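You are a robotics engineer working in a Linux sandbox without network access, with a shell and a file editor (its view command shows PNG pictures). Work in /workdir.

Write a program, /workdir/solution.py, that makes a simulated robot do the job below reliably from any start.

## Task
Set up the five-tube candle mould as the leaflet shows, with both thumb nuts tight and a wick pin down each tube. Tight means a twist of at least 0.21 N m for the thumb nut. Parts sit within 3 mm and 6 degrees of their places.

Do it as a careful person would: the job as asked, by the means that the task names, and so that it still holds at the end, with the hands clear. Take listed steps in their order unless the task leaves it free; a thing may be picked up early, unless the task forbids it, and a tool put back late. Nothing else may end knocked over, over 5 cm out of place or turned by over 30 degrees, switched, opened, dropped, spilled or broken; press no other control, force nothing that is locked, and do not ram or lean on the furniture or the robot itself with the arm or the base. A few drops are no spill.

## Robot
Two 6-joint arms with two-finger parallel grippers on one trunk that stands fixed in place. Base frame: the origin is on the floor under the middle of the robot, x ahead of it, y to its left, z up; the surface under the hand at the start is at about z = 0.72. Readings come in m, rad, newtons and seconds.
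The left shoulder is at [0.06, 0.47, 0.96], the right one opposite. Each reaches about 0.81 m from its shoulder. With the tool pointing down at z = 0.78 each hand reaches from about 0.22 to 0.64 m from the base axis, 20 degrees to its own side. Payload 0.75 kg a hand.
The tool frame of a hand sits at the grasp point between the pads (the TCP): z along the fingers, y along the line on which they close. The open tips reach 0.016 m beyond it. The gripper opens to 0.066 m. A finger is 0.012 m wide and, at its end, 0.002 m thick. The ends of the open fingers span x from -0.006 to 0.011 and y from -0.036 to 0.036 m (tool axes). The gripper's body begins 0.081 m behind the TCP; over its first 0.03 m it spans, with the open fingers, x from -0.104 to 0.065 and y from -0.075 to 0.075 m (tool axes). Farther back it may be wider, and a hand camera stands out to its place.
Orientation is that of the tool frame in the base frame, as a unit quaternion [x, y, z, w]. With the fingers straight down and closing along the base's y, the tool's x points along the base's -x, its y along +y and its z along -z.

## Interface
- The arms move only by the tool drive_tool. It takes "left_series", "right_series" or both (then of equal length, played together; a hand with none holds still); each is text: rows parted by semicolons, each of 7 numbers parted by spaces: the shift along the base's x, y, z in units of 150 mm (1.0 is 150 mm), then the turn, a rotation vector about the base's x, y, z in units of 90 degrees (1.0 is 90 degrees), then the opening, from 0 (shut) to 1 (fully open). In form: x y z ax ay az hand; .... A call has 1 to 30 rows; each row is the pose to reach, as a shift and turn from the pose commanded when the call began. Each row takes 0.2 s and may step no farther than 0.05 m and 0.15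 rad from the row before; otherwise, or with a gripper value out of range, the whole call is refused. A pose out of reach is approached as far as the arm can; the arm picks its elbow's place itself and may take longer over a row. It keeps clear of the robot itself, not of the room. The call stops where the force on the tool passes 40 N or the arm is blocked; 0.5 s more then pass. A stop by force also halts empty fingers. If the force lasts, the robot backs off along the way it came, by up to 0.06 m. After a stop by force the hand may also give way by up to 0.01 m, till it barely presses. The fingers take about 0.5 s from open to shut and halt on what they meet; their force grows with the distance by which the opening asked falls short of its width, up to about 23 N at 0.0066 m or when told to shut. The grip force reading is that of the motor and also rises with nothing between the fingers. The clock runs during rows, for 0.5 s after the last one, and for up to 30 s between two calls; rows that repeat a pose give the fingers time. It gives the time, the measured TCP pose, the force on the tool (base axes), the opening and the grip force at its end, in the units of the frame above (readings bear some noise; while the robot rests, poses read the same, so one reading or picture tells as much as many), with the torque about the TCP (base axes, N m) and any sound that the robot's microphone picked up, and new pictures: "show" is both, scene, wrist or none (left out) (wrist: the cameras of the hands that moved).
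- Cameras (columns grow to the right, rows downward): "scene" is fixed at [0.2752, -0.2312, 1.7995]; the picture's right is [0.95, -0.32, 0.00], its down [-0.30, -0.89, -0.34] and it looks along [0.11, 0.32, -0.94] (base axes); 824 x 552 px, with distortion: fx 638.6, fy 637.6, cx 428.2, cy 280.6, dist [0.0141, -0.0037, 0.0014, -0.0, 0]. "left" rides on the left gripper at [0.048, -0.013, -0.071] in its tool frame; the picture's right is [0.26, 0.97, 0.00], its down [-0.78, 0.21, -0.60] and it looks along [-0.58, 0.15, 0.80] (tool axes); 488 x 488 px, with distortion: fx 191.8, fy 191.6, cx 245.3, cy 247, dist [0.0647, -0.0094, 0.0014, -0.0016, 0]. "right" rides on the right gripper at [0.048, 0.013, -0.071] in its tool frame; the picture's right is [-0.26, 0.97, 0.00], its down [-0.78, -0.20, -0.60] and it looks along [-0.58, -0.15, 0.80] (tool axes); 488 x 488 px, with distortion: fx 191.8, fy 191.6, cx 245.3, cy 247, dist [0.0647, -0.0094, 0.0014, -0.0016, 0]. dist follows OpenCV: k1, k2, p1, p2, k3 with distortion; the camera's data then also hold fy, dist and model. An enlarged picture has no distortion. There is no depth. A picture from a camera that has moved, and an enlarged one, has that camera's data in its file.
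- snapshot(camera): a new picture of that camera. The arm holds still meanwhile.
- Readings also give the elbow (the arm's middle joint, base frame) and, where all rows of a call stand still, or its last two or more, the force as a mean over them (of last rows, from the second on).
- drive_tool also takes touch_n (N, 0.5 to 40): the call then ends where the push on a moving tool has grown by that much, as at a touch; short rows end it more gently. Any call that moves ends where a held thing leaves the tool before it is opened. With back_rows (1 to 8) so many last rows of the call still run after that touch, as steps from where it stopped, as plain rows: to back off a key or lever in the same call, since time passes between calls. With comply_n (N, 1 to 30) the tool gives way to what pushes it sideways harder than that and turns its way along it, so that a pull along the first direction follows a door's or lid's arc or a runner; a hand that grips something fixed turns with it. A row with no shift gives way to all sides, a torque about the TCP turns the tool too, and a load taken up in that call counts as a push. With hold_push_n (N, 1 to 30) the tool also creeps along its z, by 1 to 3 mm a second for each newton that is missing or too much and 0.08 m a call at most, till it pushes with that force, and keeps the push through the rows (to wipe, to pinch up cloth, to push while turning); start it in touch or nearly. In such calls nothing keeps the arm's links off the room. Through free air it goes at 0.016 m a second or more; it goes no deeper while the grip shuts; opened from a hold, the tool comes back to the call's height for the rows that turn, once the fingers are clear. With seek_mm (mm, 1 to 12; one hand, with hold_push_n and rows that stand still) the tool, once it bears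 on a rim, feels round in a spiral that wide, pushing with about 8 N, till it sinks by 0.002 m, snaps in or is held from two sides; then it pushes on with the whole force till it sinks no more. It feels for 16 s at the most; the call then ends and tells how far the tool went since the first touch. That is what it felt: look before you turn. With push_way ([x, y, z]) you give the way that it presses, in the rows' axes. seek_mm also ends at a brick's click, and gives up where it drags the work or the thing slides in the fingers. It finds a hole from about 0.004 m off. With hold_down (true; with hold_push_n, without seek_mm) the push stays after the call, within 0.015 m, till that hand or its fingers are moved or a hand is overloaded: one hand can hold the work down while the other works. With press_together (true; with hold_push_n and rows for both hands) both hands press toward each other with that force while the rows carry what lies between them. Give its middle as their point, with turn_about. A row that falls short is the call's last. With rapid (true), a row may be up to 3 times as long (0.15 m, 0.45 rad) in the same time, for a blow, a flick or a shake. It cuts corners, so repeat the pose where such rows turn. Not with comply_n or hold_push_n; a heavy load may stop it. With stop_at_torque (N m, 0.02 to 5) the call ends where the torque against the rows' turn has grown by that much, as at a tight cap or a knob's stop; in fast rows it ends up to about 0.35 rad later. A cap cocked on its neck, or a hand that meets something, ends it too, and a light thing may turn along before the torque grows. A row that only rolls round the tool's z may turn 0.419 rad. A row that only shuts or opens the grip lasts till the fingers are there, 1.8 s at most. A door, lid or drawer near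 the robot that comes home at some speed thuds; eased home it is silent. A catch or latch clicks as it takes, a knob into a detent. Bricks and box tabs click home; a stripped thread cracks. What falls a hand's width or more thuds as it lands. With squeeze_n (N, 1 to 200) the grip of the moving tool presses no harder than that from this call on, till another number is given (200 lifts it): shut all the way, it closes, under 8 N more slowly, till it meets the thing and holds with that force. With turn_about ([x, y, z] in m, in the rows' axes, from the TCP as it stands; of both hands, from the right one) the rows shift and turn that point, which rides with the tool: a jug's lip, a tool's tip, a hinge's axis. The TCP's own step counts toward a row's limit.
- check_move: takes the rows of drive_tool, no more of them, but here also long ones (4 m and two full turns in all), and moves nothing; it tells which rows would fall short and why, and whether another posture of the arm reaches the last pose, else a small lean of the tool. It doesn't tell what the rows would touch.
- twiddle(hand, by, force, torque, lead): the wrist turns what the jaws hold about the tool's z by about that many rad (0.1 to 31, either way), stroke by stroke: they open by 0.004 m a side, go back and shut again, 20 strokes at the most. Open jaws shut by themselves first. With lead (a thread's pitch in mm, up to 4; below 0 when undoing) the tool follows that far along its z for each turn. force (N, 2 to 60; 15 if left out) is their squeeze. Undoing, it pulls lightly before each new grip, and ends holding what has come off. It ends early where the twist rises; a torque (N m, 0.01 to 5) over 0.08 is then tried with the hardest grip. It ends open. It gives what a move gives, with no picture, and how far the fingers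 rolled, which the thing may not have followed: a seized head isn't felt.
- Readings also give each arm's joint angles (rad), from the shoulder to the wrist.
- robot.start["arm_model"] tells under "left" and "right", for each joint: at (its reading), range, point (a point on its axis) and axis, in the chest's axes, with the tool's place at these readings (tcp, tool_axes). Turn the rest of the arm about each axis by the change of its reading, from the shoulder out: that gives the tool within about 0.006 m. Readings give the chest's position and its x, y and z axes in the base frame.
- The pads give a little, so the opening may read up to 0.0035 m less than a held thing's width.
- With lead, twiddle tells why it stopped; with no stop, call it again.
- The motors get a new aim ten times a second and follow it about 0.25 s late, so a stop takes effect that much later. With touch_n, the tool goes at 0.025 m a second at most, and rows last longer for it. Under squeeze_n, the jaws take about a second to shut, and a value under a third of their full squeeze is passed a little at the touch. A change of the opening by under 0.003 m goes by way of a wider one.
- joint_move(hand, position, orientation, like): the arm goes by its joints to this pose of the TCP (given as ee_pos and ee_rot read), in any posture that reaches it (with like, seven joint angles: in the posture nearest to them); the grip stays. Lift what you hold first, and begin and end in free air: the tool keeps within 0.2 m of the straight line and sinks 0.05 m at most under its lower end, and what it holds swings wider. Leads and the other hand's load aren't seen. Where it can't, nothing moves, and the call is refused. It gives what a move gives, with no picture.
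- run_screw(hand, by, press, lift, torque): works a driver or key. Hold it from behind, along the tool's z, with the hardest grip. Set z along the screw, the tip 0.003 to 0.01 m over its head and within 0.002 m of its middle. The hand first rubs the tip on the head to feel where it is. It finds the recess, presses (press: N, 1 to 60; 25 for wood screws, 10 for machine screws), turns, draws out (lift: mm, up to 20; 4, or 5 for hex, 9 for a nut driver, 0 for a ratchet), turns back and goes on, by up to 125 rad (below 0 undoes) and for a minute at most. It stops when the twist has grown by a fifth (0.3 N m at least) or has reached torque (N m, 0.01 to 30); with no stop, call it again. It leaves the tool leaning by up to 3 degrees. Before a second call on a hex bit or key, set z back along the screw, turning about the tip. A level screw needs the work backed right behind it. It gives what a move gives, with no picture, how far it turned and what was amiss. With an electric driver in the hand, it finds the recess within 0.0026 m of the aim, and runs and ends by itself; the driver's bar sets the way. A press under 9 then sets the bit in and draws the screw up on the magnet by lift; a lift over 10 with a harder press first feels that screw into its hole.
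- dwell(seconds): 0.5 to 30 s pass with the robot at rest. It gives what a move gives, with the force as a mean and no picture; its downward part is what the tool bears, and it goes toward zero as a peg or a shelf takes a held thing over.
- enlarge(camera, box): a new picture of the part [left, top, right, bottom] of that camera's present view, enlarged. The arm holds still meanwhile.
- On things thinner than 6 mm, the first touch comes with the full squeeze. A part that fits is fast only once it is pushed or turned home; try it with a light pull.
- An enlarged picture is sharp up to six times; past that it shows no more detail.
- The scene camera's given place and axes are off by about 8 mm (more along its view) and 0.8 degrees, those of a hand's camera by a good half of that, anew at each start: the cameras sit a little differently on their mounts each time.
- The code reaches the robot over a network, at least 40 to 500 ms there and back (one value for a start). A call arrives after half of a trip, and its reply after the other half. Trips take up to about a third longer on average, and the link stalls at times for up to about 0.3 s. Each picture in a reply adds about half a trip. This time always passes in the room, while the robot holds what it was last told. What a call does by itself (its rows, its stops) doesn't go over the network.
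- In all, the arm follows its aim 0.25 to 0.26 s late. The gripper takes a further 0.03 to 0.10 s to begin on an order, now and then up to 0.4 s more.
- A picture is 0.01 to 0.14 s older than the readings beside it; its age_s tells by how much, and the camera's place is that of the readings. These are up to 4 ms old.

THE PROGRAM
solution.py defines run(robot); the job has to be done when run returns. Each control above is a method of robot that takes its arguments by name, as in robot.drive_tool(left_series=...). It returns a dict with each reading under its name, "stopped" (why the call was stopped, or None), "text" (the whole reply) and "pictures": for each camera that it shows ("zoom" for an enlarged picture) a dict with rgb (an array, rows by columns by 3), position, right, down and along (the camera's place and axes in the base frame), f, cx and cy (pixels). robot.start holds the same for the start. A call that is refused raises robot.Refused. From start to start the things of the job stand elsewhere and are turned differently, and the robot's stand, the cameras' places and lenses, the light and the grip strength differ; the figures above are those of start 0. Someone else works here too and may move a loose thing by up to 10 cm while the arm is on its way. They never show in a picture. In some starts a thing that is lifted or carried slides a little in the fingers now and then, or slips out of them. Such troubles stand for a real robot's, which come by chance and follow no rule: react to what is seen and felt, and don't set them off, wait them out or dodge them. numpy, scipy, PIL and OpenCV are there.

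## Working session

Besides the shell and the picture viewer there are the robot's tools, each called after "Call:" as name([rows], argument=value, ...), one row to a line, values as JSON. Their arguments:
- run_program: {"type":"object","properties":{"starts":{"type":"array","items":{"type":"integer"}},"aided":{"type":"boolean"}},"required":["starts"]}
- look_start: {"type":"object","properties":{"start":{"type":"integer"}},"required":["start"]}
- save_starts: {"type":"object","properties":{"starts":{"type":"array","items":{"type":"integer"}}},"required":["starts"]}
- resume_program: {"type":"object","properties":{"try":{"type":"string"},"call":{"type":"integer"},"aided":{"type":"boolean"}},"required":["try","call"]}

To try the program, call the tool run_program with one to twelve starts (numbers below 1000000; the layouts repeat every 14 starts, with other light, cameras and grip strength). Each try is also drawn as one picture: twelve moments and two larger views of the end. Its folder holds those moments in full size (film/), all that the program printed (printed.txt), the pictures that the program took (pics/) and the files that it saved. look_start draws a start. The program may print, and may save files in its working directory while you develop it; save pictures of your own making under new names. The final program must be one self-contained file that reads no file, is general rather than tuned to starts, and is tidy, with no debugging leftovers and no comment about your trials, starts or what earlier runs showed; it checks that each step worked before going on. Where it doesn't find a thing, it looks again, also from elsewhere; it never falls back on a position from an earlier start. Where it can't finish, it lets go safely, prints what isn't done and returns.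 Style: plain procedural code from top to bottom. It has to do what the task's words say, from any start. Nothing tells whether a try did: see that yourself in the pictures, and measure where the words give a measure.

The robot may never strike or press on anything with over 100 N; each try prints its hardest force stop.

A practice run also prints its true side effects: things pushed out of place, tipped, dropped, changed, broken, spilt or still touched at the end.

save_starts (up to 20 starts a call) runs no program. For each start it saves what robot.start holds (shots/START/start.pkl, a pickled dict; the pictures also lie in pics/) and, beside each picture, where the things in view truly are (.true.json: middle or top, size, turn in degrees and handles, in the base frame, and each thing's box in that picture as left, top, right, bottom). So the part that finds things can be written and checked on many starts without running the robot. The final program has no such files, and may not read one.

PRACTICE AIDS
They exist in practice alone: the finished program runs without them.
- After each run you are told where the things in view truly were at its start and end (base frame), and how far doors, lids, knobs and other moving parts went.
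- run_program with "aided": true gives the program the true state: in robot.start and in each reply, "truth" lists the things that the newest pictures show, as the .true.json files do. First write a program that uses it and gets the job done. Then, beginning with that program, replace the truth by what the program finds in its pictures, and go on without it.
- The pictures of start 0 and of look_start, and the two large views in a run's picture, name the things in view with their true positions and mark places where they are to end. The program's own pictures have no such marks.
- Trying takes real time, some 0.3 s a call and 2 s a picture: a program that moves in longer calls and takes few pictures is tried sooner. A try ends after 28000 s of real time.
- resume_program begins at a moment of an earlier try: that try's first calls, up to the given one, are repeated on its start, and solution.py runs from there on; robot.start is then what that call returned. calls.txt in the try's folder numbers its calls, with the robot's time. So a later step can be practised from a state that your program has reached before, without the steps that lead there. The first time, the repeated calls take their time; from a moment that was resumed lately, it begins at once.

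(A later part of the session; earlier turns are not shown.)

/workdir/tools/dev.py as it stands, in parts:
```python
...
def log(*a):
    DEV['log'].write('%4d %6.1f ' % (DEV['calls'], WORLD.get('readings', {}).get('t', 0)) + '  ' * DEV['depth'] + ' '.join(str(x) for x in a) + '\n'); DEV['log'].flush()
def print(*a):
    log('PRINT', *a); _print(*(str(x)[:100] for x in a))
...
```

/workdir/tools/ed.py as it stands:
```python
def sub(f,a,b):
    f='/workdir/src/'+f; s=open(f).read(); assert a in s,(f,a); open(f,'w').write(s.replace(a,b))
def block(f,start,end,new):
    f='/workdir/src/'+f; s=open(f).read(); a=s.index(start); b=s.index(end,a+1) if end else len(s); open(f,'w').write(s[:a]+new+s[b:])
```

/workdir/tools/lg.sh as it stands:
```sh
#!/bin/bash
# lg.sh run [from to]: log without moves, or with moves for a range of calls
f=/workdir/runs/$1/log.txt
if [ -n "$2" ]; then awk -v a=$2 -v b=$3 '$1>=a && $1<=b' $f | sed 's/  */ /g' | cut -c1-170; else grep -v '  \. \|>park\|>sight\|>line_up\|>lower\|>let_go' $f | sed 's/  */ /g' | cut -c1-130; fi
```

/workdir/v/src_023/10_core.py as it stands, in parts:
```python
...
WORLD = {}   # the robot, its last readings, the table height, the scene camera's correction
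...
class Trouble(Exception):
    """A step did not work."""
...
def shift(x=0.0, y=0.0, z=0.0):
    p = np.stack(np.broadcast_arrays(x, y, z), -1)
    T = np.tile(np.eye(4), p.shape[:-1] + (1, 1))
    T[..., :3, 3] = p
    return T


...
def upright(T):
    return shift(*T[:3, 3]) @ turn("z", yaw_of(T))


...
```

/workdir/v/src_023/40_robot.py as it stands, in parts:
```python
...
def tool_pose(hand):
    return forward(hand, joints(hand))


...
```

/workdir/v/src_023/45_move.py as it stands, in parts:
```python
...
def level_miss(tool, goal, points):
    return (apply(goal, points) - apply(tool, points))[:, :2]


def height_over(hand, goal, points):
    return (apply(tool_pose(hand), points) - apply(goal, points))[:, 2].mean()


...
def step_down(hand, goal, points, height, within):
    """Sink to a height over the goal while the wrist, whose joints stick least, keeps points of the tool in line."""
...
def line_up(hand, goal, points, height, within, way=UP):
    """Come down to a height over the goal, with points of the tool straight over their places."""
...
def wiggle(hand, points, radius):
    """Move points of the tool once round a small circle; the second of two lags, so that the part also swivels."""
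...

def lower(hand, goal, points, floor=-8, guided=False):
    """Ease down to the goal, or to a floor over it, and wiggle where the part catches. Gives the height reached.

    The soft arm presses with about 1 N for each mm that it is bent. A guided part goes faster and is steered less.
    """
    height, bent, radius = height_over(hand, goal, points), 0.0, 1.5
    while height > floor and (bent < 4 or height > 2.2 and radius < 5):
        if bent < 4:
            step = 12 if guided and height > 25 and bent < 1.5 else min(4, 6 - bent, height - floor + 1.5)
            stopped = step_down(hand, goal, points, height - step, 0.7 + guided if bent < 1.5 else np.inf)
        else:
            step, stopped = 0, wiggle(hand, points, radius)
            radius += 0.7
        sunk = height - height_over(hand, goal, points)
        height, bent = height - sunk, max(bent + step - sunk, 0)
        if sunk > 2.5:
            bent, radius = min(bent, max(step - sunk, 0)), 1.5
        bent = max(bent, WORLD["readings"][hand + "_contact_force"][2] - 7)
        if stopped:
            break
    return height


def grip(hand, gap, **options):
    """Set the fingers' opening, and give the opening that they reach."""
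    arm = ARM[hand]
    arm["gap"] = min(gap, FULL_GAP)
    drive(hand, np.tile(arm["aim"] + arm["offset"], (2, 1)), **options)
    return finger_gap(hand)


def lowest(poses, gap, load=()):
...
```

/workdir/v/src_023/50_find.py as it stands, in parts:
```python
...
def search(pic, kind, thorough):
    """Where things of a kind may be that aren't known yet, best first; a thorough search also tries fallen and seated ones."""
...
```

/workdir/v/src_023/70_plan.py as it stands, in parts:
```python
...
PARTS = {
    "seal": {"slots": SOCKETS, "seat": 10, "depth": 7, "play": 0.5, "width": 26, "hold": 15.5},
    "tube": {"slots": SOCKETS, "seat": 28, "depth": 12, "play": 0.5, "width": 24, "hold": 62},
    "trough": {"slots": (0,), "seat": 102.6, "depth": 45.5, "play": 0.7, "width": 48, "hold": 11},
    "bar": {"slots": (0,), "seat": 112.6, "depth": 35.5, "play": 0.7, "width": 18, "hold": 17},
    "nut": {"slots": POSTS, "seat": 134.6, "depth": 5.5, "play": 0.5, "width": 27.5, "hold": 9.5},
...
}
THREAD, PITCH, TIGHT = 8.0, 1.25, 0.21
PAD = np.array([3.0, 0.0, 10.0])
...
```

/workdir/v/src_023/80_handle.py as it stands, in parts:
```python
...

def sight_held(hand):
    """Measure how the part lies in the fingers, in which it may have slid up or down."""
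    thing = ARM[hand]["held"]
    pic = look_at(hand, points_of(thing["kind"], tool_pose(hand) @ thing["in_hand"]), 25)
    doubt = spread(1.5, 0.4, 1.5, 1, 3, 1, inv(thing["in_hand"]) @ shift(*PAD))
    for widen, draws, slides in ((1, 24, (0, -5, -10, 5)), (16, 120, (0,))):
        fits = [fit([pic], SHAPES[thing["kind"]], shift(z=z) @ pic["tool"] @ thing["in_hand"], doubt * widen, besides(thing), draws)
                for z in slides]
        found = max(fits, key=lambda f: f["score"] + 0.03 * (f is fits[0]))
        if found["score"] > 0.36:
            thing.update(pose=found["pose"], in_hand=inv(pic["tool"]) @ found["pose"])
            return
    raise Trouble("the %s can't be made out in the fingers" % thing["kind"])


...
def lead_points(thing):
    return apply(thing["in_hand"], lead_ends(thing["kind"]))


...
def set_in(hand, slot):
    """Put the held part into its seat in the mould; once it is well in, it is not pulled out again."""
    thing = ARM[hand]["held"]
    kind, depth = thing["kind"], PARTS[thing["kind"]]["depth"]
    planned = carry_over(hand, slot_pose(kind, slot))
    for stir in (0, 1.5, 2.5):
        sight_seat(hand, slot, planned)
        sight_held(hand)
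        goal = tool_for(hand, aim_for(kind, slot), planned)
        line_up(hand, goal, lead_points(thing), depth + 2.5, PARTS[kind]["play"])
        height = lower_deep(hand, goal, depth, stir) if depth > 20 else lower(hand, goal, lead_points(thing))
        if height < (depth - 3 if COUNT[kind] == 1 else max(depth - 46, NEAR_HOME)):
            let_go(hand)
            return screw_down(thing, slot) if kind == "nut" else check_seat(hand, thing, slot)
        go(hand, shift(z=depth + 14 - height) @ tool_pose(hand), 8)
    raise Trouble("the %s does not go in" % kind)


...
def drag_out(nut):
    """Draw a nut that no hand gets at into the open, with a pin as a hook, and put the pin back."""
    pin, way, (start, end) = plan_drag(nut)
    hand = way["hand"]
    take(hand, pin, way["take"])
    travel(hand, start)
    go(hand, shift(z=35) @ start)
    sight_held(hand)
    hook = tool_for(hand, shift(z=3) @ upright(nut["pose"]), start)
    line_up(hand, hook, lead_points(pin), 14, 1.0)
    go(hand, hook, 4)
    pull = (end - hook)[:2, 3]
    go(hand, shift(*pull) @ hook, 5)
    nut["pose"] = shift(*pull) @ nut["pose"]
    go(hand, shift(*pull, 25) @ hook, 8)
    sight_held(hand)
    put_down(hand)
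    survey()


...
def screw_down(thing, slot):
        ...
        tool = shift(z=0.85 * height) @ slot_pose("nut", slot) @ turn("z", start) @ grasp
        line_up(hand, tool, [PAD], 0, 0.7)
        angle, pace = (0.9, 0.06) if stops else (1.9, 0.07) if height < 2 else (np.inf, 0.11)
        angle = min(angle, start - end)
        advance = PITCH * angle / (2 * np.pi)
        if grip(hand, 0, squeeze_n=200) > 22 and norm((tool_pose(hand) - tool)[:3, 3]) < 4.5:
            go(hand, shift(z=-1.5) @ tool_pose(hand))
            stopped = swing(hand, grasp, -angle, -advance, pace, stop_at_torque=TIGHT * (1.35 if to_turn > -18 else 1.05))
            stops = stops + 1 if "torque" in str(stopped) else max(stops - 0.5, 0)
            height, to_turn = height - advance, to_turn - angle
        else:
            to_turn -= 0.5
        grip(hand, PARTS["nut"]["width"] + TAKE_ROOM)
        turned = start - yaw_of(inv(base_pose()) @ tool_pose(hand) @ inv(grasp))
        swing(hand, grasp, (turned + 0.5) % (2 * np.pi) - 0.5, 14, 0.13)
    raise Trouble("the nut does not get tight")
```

View /workdir/v/m.jpg

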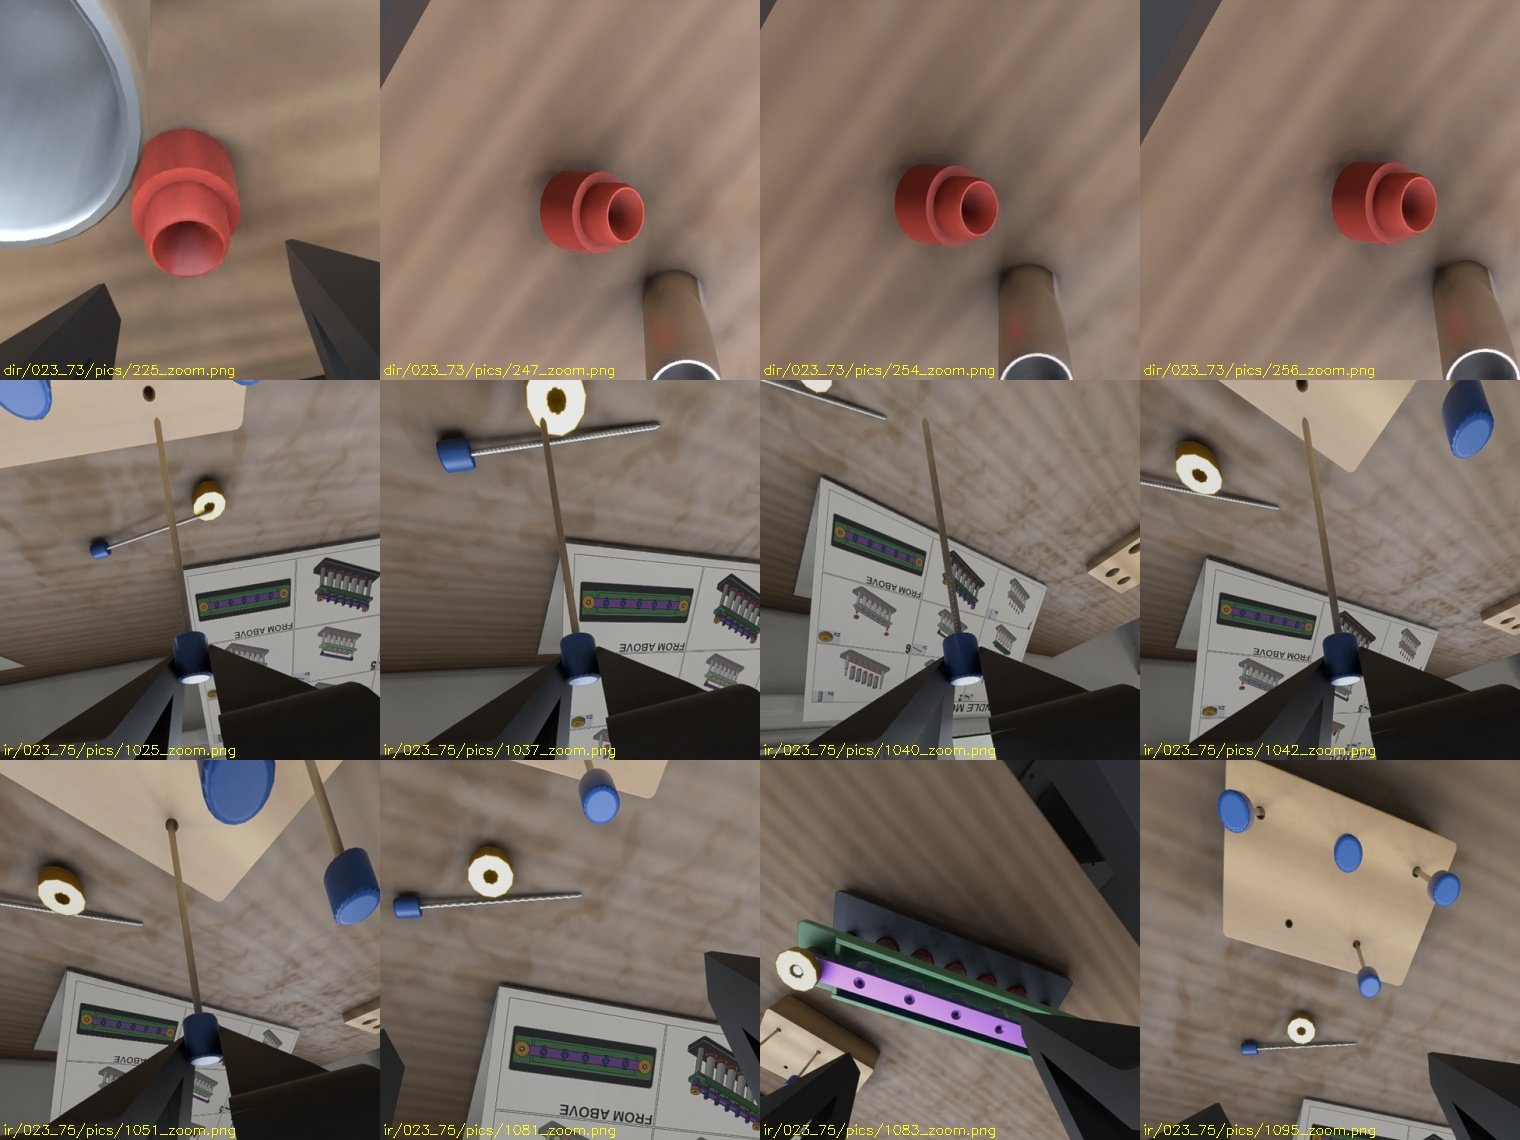

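```bash
cd /workdir; cat > tools/wig.py <<'E'
import sys,re,glob,numpy as np
rows={};hi=[]
for d in sorted(sum((glob.glob('/workdir/runs/%s*'%r) for r in sys.argv[1:]),[])):
    on=False;kind='';t0=0;nm=d[-2:];seen=False
    for l in open(d+'/log.txt'):
        l=re.sub(' +',' ',l).replace('[ ','[');w=l.split()
        if 'STEP' in l: kind=w[3];seen=False
        if 'PRINT' in l and ('left the' in l or 'made out' in l or 'missed' in l): print(nm,w[0],' '.join(w[4:]))
        if '>lower ' in l: on=True;goal=np.array(re.search(r'\[(.*?)\]',l).group(1).split(),float);W=[];prev=None
        m=re.search(r'\. dr . \[(.*?)\] e \[(.*?)\] \[(.*?)\] F \[(.*?)\] Mz (\S+) g (\S+) f (\S+)(.*)',l)
        if m:
            p=np.array(m.group(1).split(),float);t=float(w[1])
            if kind=='seal' and not seen and float(m.group(7))>15 and 5<float(m.group(6))<22: hi.append('%s:%s'%(nm,m.group(6)));seen=True
            if on and prev is not None and t-t0>2.65: W.append(prev-goal)
            prev=p;t0=t
        if '<lower ' in l:
            on=False
            if not (nm=='65' and int(w[0])>270 or nm=='53' and int(w[0])>560): rows.setdefault(kind,[]).append((np.hypot(*W[0][:2]),W[0][2],len(W),float(w[3])) if W else None)
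for k,v in rows.items(): print(k,len(v),' '.join('%.1f@%.0fx%d>%.0f'%r for r in sorted(r for r in v if r)))
print(hi)
E
python3 tools/wig.py 021 023
```

```text
53 600 the trough can't be made out in the fingers
53 613 the trough can't be made out in the fingers
53 626 the trough can't be made out in the fingers
53 639 the trough can't be made out in the fingers
53 641 the trough can't be made out in the fingers
53 643 the trough can't be made out in the fingers
54 533 the bar has left the fingers
60 547 the nut has left the fingers
60 844 the nut has left the fingers
61 541 the bar can't be made out in the fingers
61 555 the bar can't be made out in the fingers
61 568 the bar can't be made out in the fingers
62 976 the pin has left the fingers
62 1175 the pin has left the fingers
68 519 the bar has left the fingers
73 201 the seal has left the fingers
75 896 the pin has left the fingers
seal 150 0.1@6x1>-1 0.3@4x1>0 0.4@6x1>-0 0.4@6x2>-0 0.5@6x1>-0 0.6@9x3>1 0.6@5x3>-0 0.6@5x2>-1 0.6@7x3>0 0.7@7x4>-0 0.7@5x5>3 0.7@6x3>-0 0.7@6x1>0 0.7@5x3>2 0.7@6x1>-1 0.8@4x1>-1 0.8@6x2>-1 0.8@6x1>-1 0.9@6x2>-0 0.9@6x2>0 0.9@5x1>-0 0.9@5x1>-0 0.9@7x3>-1 0.9@6x2>-1 0.9@6x2>-1 1.0@6x4>-0 1.0@5x5>-1 1.1@6x3>1 1.1@7x2>-0 1.2@5x5>-2 1.2@5x1>-0 1.3@6x2>0 1.3@6x1>0 1.3@6x5>-1 1.4@7x1>-0 1.4@8x3>1 1.4@8x1>-1 1.4@6x2>-0 1.4@5x1>-1 1.5@6x4>-0 1.5@6x2>-1 1.5@6x3>-0 1.6@6x1>-1 1.7@6x5>0 1.7@6x5>0 1.8@7x5>-0 1.8@5x2>-0 1.8@7x1>-0 1.9@6x1>-1 1.9@8x1>-0 1.9@5x3>0 1.9@3x5>3 2.0@7x1>-0 2.1@7x5>-0 2.1@7x4>-0 2.2@6x4>1 2.4@7x5>7 2.4@7x5>7 2.8@9x1>-0 3.0@6x5>5
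tube 123 0.3@9x1>0 0.6@10x1>-0 0.6@9x1>-0 0.6@11x1>-1 0.7@14x5>12 0.8@2x1>2 0.8@10x1>1 0.9@3x4>2 0.9@10x1>0 0.9@6x1>-0 1.0@10x1>0 1.0@9x1>1 1.1@12x2>1 1.1@4x1>-1 1.3@9x1>-0 1.4@6x1>-0 1.5@10x2>-0 1.6@10x2>-0 1.6@13x2>0 1.6@14x5>12 1.6@10x1>-1 1.7@12x1>-1 1.7@10x1>-0 1.8@12x1>0 1.9@11x1>-0 2.0@13x4>2 2.0@12x5>-0 2.1@12x5>10 2.2@10x2>-1 2.2@12x3>-0 2.4@13x5>11 2.4@12x1>0 3.4@12x5>7
trough 36 0.2@47x5>47 0.4@27x1>-1 0.6@48x5>47 0.6@23x3>1 0.7@44x1>38 0.8@44x1>38 0.9@44x5>32 1.0@41x1>37 1.0@42x1>38 1.2@42x2>1 1.3@43x1>-0 1.7@45x1>1 2.3@47x5>36
bar 35 0.1@13x2>-0 0.4@21x5>18 0.4@16x1>-0 0.7@17x1>1 0.8@31x1>23 0.9@34x1>28 1.2@33x1>28 1.4@34x1>28 1.7@33x1>0 1.9@19x2>21 2.2@36x5>36 2.5@34x1>0
nut 65 0.1@3x5>2 0.1@3x5>2 0.4@6x2>1 0.4@6x1>1 0.4@2x5>2 0.6@2x5>2 0.7@5x1>1 0.7@6x5>6 0.7@6x1>1 0.7@6x5>6 0.7@6x5>6 0.7@6x5>6 0.8@2x1>0 0.8@2x1>2 0.8@6x1>1 0.8@3x1>1 0.9@5x4>-2 1.1@6x5>6 1.1@5x1>-0 1.1@3x4>2 1.2@5x1>0 1.2@6x1>1 1.3@6x5>6 1.3@6x2>1 1.3@4x2>-1 1.3@6x1>0 1.7@5x5>5 1.8@6x5>1 2.1@6x5>6 2.5@6x5>6 2.5@6x5>6 2.5@3x5>3 2.6@5x5>5 2.6@6x5>7 2.7@7x5>6
pin 260 0.2@56x3>-21 0.2@26x5>1 0.4@53x4>-14 0.4@27x2>2 0.5@110x1>98 0.6@47x4>-5 0.7@79x4>-2 0.8@28x6>0 0.8@4x5>2 0.9@23x3>1 0.9@21x2>1 0.9@36x4>0 0.9@12x2>-1 0.9@71x7>1 0.9@54x1>-16 1.0@30x7>-1 1.0@7x5>6 1.1@15x6>3 1.2@5x5>4 1.2@90x1>-2 1.2@105x1>97 1.3@55x2>-15 1.5@30x14>2 1.6@56x4>-19 1.6@108x1>98 1.6@23x2>-6 1.6@30x9>1 1.7@16x3>-0 1.8@51x1>-16 1.8@54x3>-11 1.9@7x2>1 1.9@103x1>99 1.9@7x3>-0 1.9@5x5>5 2.0@24x5>1 2.1@28x5>23 2.2@25x9>4 2.2@4x1>-1 2.4@110x1>97 2.6@104x1>98 2.7@7x2>1 2.7@5x1>1 2.9@6x1>2 3.0@56x1>-11 3.0@22x2>-3 3.5@8x5>6 3.7@7x5>5 3.8@9x5>6 4.2@8x5>6 4.4@7x5>4 4.4@21x7>5 4.5@78x11>-1 4.5@8x5>4 5.0@7x5>4 5.5@12x6>5
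['52:18.3', '53:17.8', '54:18.5', '55:17.0', '56:18.4', '57:17.3', '59:17.3', '60:19.0', '62:18.6', '63:19.1', '64:18.7', '66:18.8', '67:17.7', '68:18.5', '69:18.5', '70:18.9', '71:17.1', '73:17.6', '74:18.3', '75:18.9']
```

```bash
cd /workdir && cat runs/02[13]_*/log.txt | grep " SET " | tr ' ' '\n' | grep -E '^(se|tu)' | awk -F/ '$2>55{print substr($1,1,5)}' | sort | uniq -c | tr '\n' ' '; echo; for x in 021_start54:533 021_start60:547 021_start60:844 021_start62:976 021_start62:1175 023_start68:519; do r=${x%:*}; n=${x#*:}; tools/lg.sh $r $((n-3)) $n | grep " dr " | tail -2 | awk '{printf "%s %s %s %s %s | ", $1,$2,$6,$7,$8}'; grep "^ *$n .*stopped" runs/$r/log.txt | grep -o "row [0-9]*"; echo; done | grep .; sed -n 95,167p src/30_fit.py
```

```text
     20 se0.2      26 se0.6     177 se0.7      12 tu0.0       5 tu0.1       3 tu0.2      32 tu0.6     143 tu0.7 
531 788.0 [435.7 441.4 772.6] | 533 790.0 [439. 442.5 868.8] | row 7
546 773.7 [ 310. -253.3 | 547 775.5 [ 308.4 -254.4 | 
842 1233.6 [ 355.6 -119.4 | 844 1235.7 [ 356.3 -120.6 | row 7
975 1587.4 [ 572.7 -145. | 976 1588.5 [ 572.8 -144.9 | 
1174 1887.7 [456.4 109.3 903.1] | 1175 1888.7 [456.4 109.4 903. | 
517 769.3 [475.9 465.5 772.3] | 519 771.5 [478.6 465.3 869.5] | row 7
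    """Pull a pose onto the nearest edges. Gives the pose, its score (0 to 1) and what the pictures tell of it."""
    seen = [(pic, visible_edges(pic, form, T, others)) for pic in pics]
    seen = [(pic, edges) for pic, edges in seen if len(edges)]
    count = sum(len(edges) for _, edges in seen)
    if count < 12:
        return {"pose": T, "score": 0.0, "count": count, "info": np.zeros((6, 6))}
    stiffness = inv(cov)
    pic, edges = seen[0]
    shape_doubt = 0.13 * pic["f"] / np.median(norm(apply(inv(pic["pose"]) @ T, edges[:, :3]), axis=1))
    for width in np.hypot(widths, shape_doubt):
        rows = []
        for pic, edges in seen:
            at, normals = edge_pixels(pic, edges, T)
            rows.append(edge_candidates(pic, at, normals, np.ceil(2.5 * width)) + (edge_jacobian(pic, edges, T, normals),))
        offset, strength, J = (np.vstack(column) for column in zip(*rows))
        x, away = np.zeros(6), to_vector(inv(prior) @ T)
        for _ in range(5):
            match = strength * np.exp(-0.5 * ((offset - (J @ x)[:, None]) / width) ** 2)
            best = (np.arange(count), match.argmax(1))
            weighted = J.T * match[best] / (2 * width) ** 2
            x = np.linalg.solve(weighted @ J + stiffness, weighted @ offset[best] - stiffness @ away)
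        T = T @ to_pose(x)
    return {"pose": T, "score": match[best].mean(), "count": count, "info": weighted @ J}


def edge_directions(rgb, blur):
    """For each pixel the doubled angle of its edge as a vector, short where the edge is faint."""
    smooth = cv2.GaussianBlur(rgb.astype("f4"), (0, 0), 0.8)
    gx, gy = cv2.Sobel(smooth, -1, 1, 0) / 8, cv2.Sobel(smooth, -1, 0, 1) / 8
    field = np.dstack([(gx * gx - gy * gy).sum(2), 2 * (gx * gy).sum(2)])
    return cv2.GaussianBlur(field / (norm(field, axis=2, keepdims=True) + 50), (0, 0), blur)


def fit(pics, form, prior, cov, others=(), draws=24):
    """Search the poses that cov allows about the prior in the first picture, and refine the best in all."""
    pic = pics[0]
    edges = visible_edges(pic, form, prior, others)
    expected = len(edges)
    if expected < 12:
        return refine(pics, form, prior, prior, cov, others)
    edges = edges[::1 + expected // 200]
    slide = np.array([edge_jacobian(pic, edges, prior, axis).mean(0) for axis in np.eye(2)])
    slide_cov = slide @ cov @ slide.T
    gain = cov @ slide.T @ inv(slide_cov)
    reach = np.clip(3.5 * np.sqrt(np.diag(slide_cov)) // 3, 1, 30)
    grid = 3 * np.stack(np.meshgrid(*(np.arange(-r, r + 1) for r in reach)), -1).reshape(-1, 2)
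    grid = grid[((grid @ inv(slide_cov + np.eye(2))) * grid).sum(1) < 14]
    at = edge_pixels(pic, edges, prior)[0]
    low = np.maximum(at.min(0) - 3 * reach - 30, 0).astype(int)
    high = (at.max(0) + 3 * reach + 30).astype(int)
    field = edge_directions(pic["rgb"][low[1]:high[1], low[0]:high[0]], 1.8)
    random, root, guesses = np.random.default_rng(0), np.linalg.cholesky(cov), []
    for i in range(draws):
        x = root @ random.normal(size=6) * min(i / 6, 1.2)
        T = prior @ to_pose(x - gain @ slide @ x)
        at, n = edge_pixels(pic, edges, T)
        found = cv2.remap(field, (grid[:, None] + at - low).astype("f4"), None, cv2.INTER_NEAREST)
        votes = found[..., 0] @ (n[:, 0] ** 2 - n[:, 1] ** 2) + found[..., 1] @ (2 * n[:, 0] * n[:, 1])
        guesses.append((votes.max(), T, at + grid[votes.argmax()]))
    starts = [prior]
    for _, T, target in sorted(guesses, key=lambda g: -g[0])[:max(2, draws // 4)]:
        for _ in range(3):
            J = np.vstack([edge_jacobian(pic, edges, T, axis) for axis in np.eye(2)]) / 8
            miss = (target - project(pic, apply(T, edges[:, :3]))).T.ravel() / 8
            T = T @ to_pose(np.linalg.solve(J.T @ J + inv(cov), J.T @ miss - inv(cov) @ to_vector(inv(prior) @ T)))
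        starts.append(T)
    results = [refine([pic], form, T, prior, cov, others, (4, 2.5, 1.5, 1.1)) for T in starts]
    for r in results:
        away = to_vector(inv(prior) @ r["pose"])
        r["merit"] = r["score"] * min(1, r["count"] / expected + 0.1) - 0.002 * away @ inv(cov) @ away
    return refine(pics, form, max(results, key=lambda r: r["merit"])["pose"], prior, cov, others)
```

```bash
cd /workdir && grep -l drag_out runs/*/log.txt; tools/lg.sh 023_start75 968 990 | grep -v ">sight_h\|>park" | awk '!/fit/ || !s[$1]++' | cut -c1-120 | head -20; tools/lg.sh 023_start75 1050 1066 | grep -v ">sight_h\|>park\|fit" | cut -c1-120 | head -14
```

```text
runs/018_start33/log.txt
runs/021_start61/log.txt
runs/023_start75/log.txt
 968 1750.8 fit f536 score 0.61 n 122 d [ 0.9 -0.7 -1. -0.1 -1. 0. ]
 969 1753.4 . dr r [ 559.6 -151.5 1019.3] e [-1.5 -0.5 -1.9] [-0.2 0. 0.1] F [-0. -0. -6.] Mz -0.07 g 11.7 f 26 
 970 1755.4 . dr r [ 661.4 -116.2 1021.9] e [0.9 1.9 0.6] [-0. 0.1 -0.1] F [-15. -8. -3.] Mz -0.11 g 11.7 f 26 
 971 1757.7 . dr r [ 662.6 -118.3 888.8] e [ 2.1 -0.3 4.2] [-0. -0.5 -0.1] F [2. 2. 3.] Mz 0.05 g 11.7 f 26 
 972 1757.7 fit f540 score 0.71 n 121 d [-0.2 -0.3 -0.1 -0.1 -0. 0. ]
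 972 1757.7 >line_up right [ 662.2 -116.6 850.8]/43 [[84.76 0.86 95.93]] 14 1.00
 973 1759.7 . dr r [ 660.4 -117.1 871. ] e [-1.8 -0.6 -3.9] [0.1 0.1 0.3] F [-14. -10. 1.] Mz 0.01 g 11.7 f 26 
 974 1760.5 . dr r [ 661.7 -116.6 871.1] e [-0.5 -0.1 1.3] [0. 0.1 0.2] F [-14. -11. 1.] Mz 0.08 g 11.7 f 26 
 975 1761.9 . dr r [ 662.4 -116.5 866.2] e [0.7 0.1 0.6] [ 0. -0.3 -0.1] F [4. 3. 2.] Mz 0.03 g 11.7 f 25 
 976 1762.8 . dr r [ 662.2 -116.6 864.8] e [-0.2 -0. -0.5] [-0.1 0.1 -0. ] F [-3. -4. 3.] Mz 0.05 g 11.7 f 26 
 977 1764.6 . dr r [ 663.2 -116.6 852.4] e [ 0.9 -0. 1.5] [ 0.1 -0.2 -0.1] F [5. 2. 3.] Mz 0.07 g 11.7 f 26 
 978 1768.2 . dr r [ 660.4 -175.1 850.1] e [-0.1 3. -0.7] [ 0.4 0.2 -0.2] F [14. 9. -4.] Mz -0.08 g 11.7 f 25 
 979 1770.1 . dr r [ 660.1 -180.7 875.5] e [-0.4 -2.6 -0.3] [-0.3 -0.1 0.3] F [ 3. 3. -5.] Mz -0.06 g 11.7 f 26 
 980 1770.1 fit f544 score 0.71 n 122 d [ 0.1 -0.4 0. -0.2 -0.1 0. ]
 980 1770.1 >put_down right
 981 1772.9 . dr r [ 659.7 -181.3 1017.5] e [-0.4 -0.6 -3.9] [-0.3 0.2 -0.1] F [-2. -0. -4.] Mz 0.07 g 11.7 f 26 
 982 1775.0 . dr r [ 565.3 -151. 1024.7] e [ 0.8 -0.1 3.2] [ 0.2 0.4 -0.3] F [12. 7. 2.] Mz -0.03 g 11.7 f 26 
 983 1775.0 fit f548 score 0.68 n 124 d [-0.1 -0.2 -0.1 -0.1 0. -0. ]
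 984 1777.6 . dr r [ 564.6 -150.9 917.4] e [ 0. -0. 1.5] [ 0.1 -0.6 -0.2] F [2. 1. 2.] Mz -0.01 g 11.7 f 25 
 985 1777.6 fit f552 score 0.66 n 124 d [-0. -0.1 0. -0. 0. 0. ]
1050 1926.7 . dr l [597.1 387.3 987.8] e [-3.4 1.2 -1.6] [-0.1 0.5 -0.5] F [-18. 3. -5.] Mz 0.0 g 65.8 f 0 
1051 1926.7 STOCK gone new missing ['pin']
1051 1926.7 STEP nut
1051 1926.7 >plan_halt nut@[ 663. -172. 720.] [298.1 19.4 854.5]/0
1051 1926.7 <plan_halt {cost=13.07 hand=right spot=[ 330. -345. 719.5]/0}
1051 1926.7 >take right nut@[ 663. -172. 720.] [ 658. -178.8 737.6]/32
1052 1937.0 . dr l [ 61.8 198.1 1001.7] e [ 1.8 -1.9 1.7] [-0.5 -0.3 0.7] F [ 1. -7. 2.] Mz -0.03 g 65.8 f 0 
1053 1943.7 . dr r [510.1 -77.7 954.1] e [-147.9 101.1 43.8] [-13.6 -10.8 45.5] F [-12. -9. -2.] Mz 0.06 g 41.9 f 0 
1054 1946.3 . dr r [ 659.1 -178.5 911.2] e [1.1 0.3 0.9] [ 0.2 -0.7 -0.2] F [-1. -1. 1.] Mz 0.08 g 41.9 f 0 
1055 1948.4 . dr r [ 655.8 -179.7 785.3] e [-2.1 -0.9 -2.2] [-0.2 0.8 -0. ] F [-12. -5. 3.] Mz -0.07 g 41.9 f 0 
1057 1950.2 . dr r [ 661.1 -178.8 763.8] e [3.9 0.2 5.6] [ 0.5 -1. -0.4] F [0. 0. 4.] Mz -0.01 g 41.9 f 0 
1058 1950.2 >line_up right [ 656.8 -179. 735.9]/32 ([ 3. 0. 10.]) 0 1.00 [-0. 0. 1.]
1059 1952.1 . dr r [ 655.4 -179.1 743.7] e [-1.4 -0.1 -2.3] [-0. 0.4 -0.2] F [-7. -4. 3.] Mz -0.07 g 41.9 f 0 
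1060 1953.6 . dr r [ 654.8 -179.4 736.2] e [-1.8 -0.4 -1.2] [-0.2 0.6 0.1] F [-17. -7. 7.] Mz -0.15 g 41.7 f 0 
```

```bash
cd /workdir; cat exp/e7.py; cat > /tmp/a.py <<'E'
exec(open('/workdir/tools/ed.py').read())
block('45_move.py','def lower(','def grip(','''def lower(hand, goal, points, floor=-8, guided=False):
    """Ease down to the goal, or to a floor over it, and wiggle where the part catches. Gives the height reached.

    The soft arm presses with about 1 N for each mm that it is bent. A guided part goes faster and is steered less.
    A small part that has landed well off its place is lined up again, as it would lever at what it stands on.
    """
    height, bent, radius, landings = height_over(hand, goal, points), 0.0, 1.5, 1
    while height > floor and (bent < 4 or height > 2.2 and radius < 5):
        if bent < 4:
            step = 12 if guided and height > 25 and bent < 1.5 else min(4, 6 - bent, height - floor + 1.5)
            stopped = step_down(hand, goal, points, height - step, 0.7 + guided if bent < 1.5 else np.inf)
        elif guided or len(points) > 1 or height < 4.5 or norm(level_miss(tool_pose(hand), goal, points)) < 0.9 + radius / 2:
            step, stopped = 0, wiggle(hand, points, radius)
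            radius += 0.7
        elif landings < 4:
            line_up(hand, goal, points, height + 3.5, 0.6)
            height, bent, radius, landings = height_over(hand, goal, points), 0.0, 1.5, landings + 1
            continue
        else:
            break
        sunk = height - height_over(hand, goal, points)
        height, bent = height - sunk, max(bent + step - sunk, 0)
        if sunk > 2.5:
            bent, radius = min(bent, max(step - sunk, 0)), 1.5
        bent = max(bent, WORLD["readings"][hand + "_contact_force"][2] - 7)
        if stopped:
            break
    return height


''')
sub('80_handle.py','''            stops = stops + 1 if "torque" in str(stopped) else max(stops - 0.5, 0)
''','''            twist = WORLD["readings"][hand + "_moment"][2] - WRIST_FRICTION
            stops = stops + 1 if stopped or twist > 1.35 * TIGHT else max(stops - 0.5 * (twist < 0.7 * TIGHT), 0)
''')
sub('70_plan.py','THREAD, PITCH, TIGHT = 8.0, 1.25, 0.21','THREAD, PITCH, TIGHT, WRIST_FRICTION = 8.0, 1.25, 0.21, 0.16')
sub('80_handle.py','''    for stir in (0, 1.5, 2.5):
''','''    for stir in (0,) if kind == "tube" else (0, 1.5, 2.5):
''')
sub('80_handle.py','''    """Put the held part into its seat in the mould; once it is well in, it is not pulled out again."""''',
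'''    """Put the held part into its seat in the mould; once it is well in, it is not pulled out again.

    A tube gets a single try, since it may have tipped its seal.
    """''')
sub('80_handle.py','''    sight_held(hand)
    hook = tool_for''','''    sight_held(hand)
    if norm(lead_points(pin) - PAD) > PARTS["pin"]["hold"] + 7:
        raise Trouble("the pin has slid in the fingers")
    hook = tool_for''')
sub('80_handle.py','shift(z=3) @ upright(nut["pose"]), start)','shift(z=4) @ upright(nut["pose"]), start)')
E
python3 /tmp/a.py; cat tools/ed.py; grep -n "def spread" -A8 src/*.py | cut -c1-150; grep -n "def visible_edges" -A22 src/30_fit.py
```

```text
def topple(kind, axis, want):
    rng=np.random.default_rng(1); best=None
    for th in loose(kind)[:3]:
        poses,awk=grasps(kind); spots=free_spots(dict(th,kind='trough' if kind in('pin','tube') else kind),set(HANDS),4) or free_spots(dict(th,kind='seal'),set(HANDS),4)
        for i in rng.permutation(len(poses))[:700]:
            if awk[i]>9: continue
            for hand in HANDS:
                tk=th['pose']@spins(kind)@poses[i]
                for ang in range(want,40,-10):
                    if best and ang<=best[0]: break
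                    for sg in (1,-1):
                        R=turn(axis,sg*ang*DEG); R=shift(*-middle_of(kind,R))@R
                        tl=np.concatenate([sp@spins(kind)@R@poses[i] for sp in spots]); tl=shift(z=6-lowest(tl,45,points_of(kind,inv(poses[i]))))@tl
                        c=pose_costs(hand,tl,kind,poses[i],20,besides(th),3)
                        if c.min()<20:
                            c0=pose_costs(hand,tk,kind,poses[i],TAKE_ROOM,besides(th))
                            if c0.min()<12 and (not best or ang>best[0]): best=(ang,th,hand,tk[c0.argmin()],tl[c.argmin()])
            if best and best[0]==want: break
    ang,th,hand,tk,tl=best; print('topple',kind,ang)
    take(hand,th,tk); travel(hand,tl); go(hand,tl); ARM[hand]['held']=None; th['pose']=tool_pose(hand)@th['in_hand']; grip(hand,45); go(hand,tl@shift(z=-45),8); forget(th)
def main(robot):
    set_up(robot); calibrate(); survey()
    L=np.array([(510,97),(341,14),(278,247),(438,-42),(342,101),(335,-95),(454,72),(333,-79),(451,1),(356,-69),(387,59),(438,-40),(460,59),(440,106)])
    l=int(norm(L-base_pose()[:2,3],axis=1).argmin())
    todo=[[('bar','x',80),('tube','y',70)],[('nut','y',140),('pin','y',70)],[('tube','y',70),('nut','y',130)],[('bar','x',130),('pin','y',70)]][l%4]
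    for kind,axis,want in todo:
        try: topple(kind,axis,want)
        except Exception as e: print('no topple',repr(e)); continue
        for n in range(2):
            try:
                survey()
                for h in HANDS:
                    if ARM[h]['held']: put_down(h)
                for th in loose():
                    if th['rest']:
                        print('fallen',brief(th),th['rest'])
                        if kind=='pin':
                            home=WORLD['lost'][0]['home']; globals()['halts_for']=lambda t,h,f=halts_for:[(upright(home),None)] if t['kind']=='pin' else f(t,h)
                            globals()['leave_at_halt']=lambda t,w,f=leave_at_halt:None if t['kind']=='pin' else f(t,w)
                        stand_up(th); print('stood',brief(th))
                break
            except (Trouble,robot.Refused) as e: print('Setback',e); WORLD['setbacks']+=1
    print('missing',missing(),[brief(t) for t in loose() if t['rest']])
def sub(f,a,b):
    f='/workdir/src/'+f; s=open(f).read(); assert a in s,(f,a); open(f,'w').write(s.replace(a,b))
def block(f,start,end,new):
    f='/workdir/src/'+f; s=open(f).read(); a=s.index(start); b=s.index(end,a+1) if end else len(s); open(f,'w').write(s[:a]+new+s[b:])
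src/10_core.py:75:def spread(x, y, z, about_x, about_y, about_z, frame=np.eye(4)):
src/10_core.py-76-    """Covariance of a pose from deviations in mm and degrees, taken in a frame given in the part's own."""
src/10_core.py-77-    A = adjoint(frame) * [x, y, z, about_x * DEG, about_y * DEG, about_z * DEG]
src/10_core.py-78-    return A @ A.T
src/10_core.py-79-
src/10_core.py-80-
src/10_core.py-81-def yaw_of(T):
src/10_core.py-82-    return np.arctan2(T[1, 0], T[0, 0])
src/10_core.py-83-
47:def visible_edges(pic, form, T, others=()):
48-    eye = pic["pose"][:3, 3]
49-    local_eye = apply(inv(T), eye)
50-    edges = outline(form, local_eye)
51-    edges = np.vstack([edges[~hidden(edges[:, :3], local_eye, form["solids"], -0.15)], through_bore(form, local_eye)])
52-    edges = edges[in_frame(pic, project(pic, apply(T, edges[:, :3])))]
53-    for pose, solids, margin in pic["screens"] + [(t["pose"], SHAPES[t["kind"]]["solids"], 0.6) for t in others]:
54-        edges = edges[~hidden(apply(inv(pose) @ T, edges[:, :3]), apply(inv(pose), eye), solids, margin)]
55-    if lean_of(T) > 1 and form["solids"]:  # seen edge-on, a ring's many points would outvote the rest
56-        cell = 2.5 * pic["f"] / norm(local_eye)
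57-        edges = edges[np.unique(project(pic, apply(T, edges[:, :3])) // cell, axis=0, return_index=True)[1]]
58-    return edges
59-
60-
61-def edge_pixels(pic, edges, T):
62-    """Where the edge points fall in the picture, and the edges' normals there."""
63-    at = project(pic, apply(T, edges[:, :3]))
64-    along = project(pic, apply(T, edges[:, :3] + 0.01 * edges[:, 3:])) - at
65-    along /= norm(along, axis=1, keepdims=True) + 1e-12
66-    return at, np.c_[along[:, 1], -along[:, 0]]
67-
68-
69-def edge_jacobian(pic, edges, T, normals):
```

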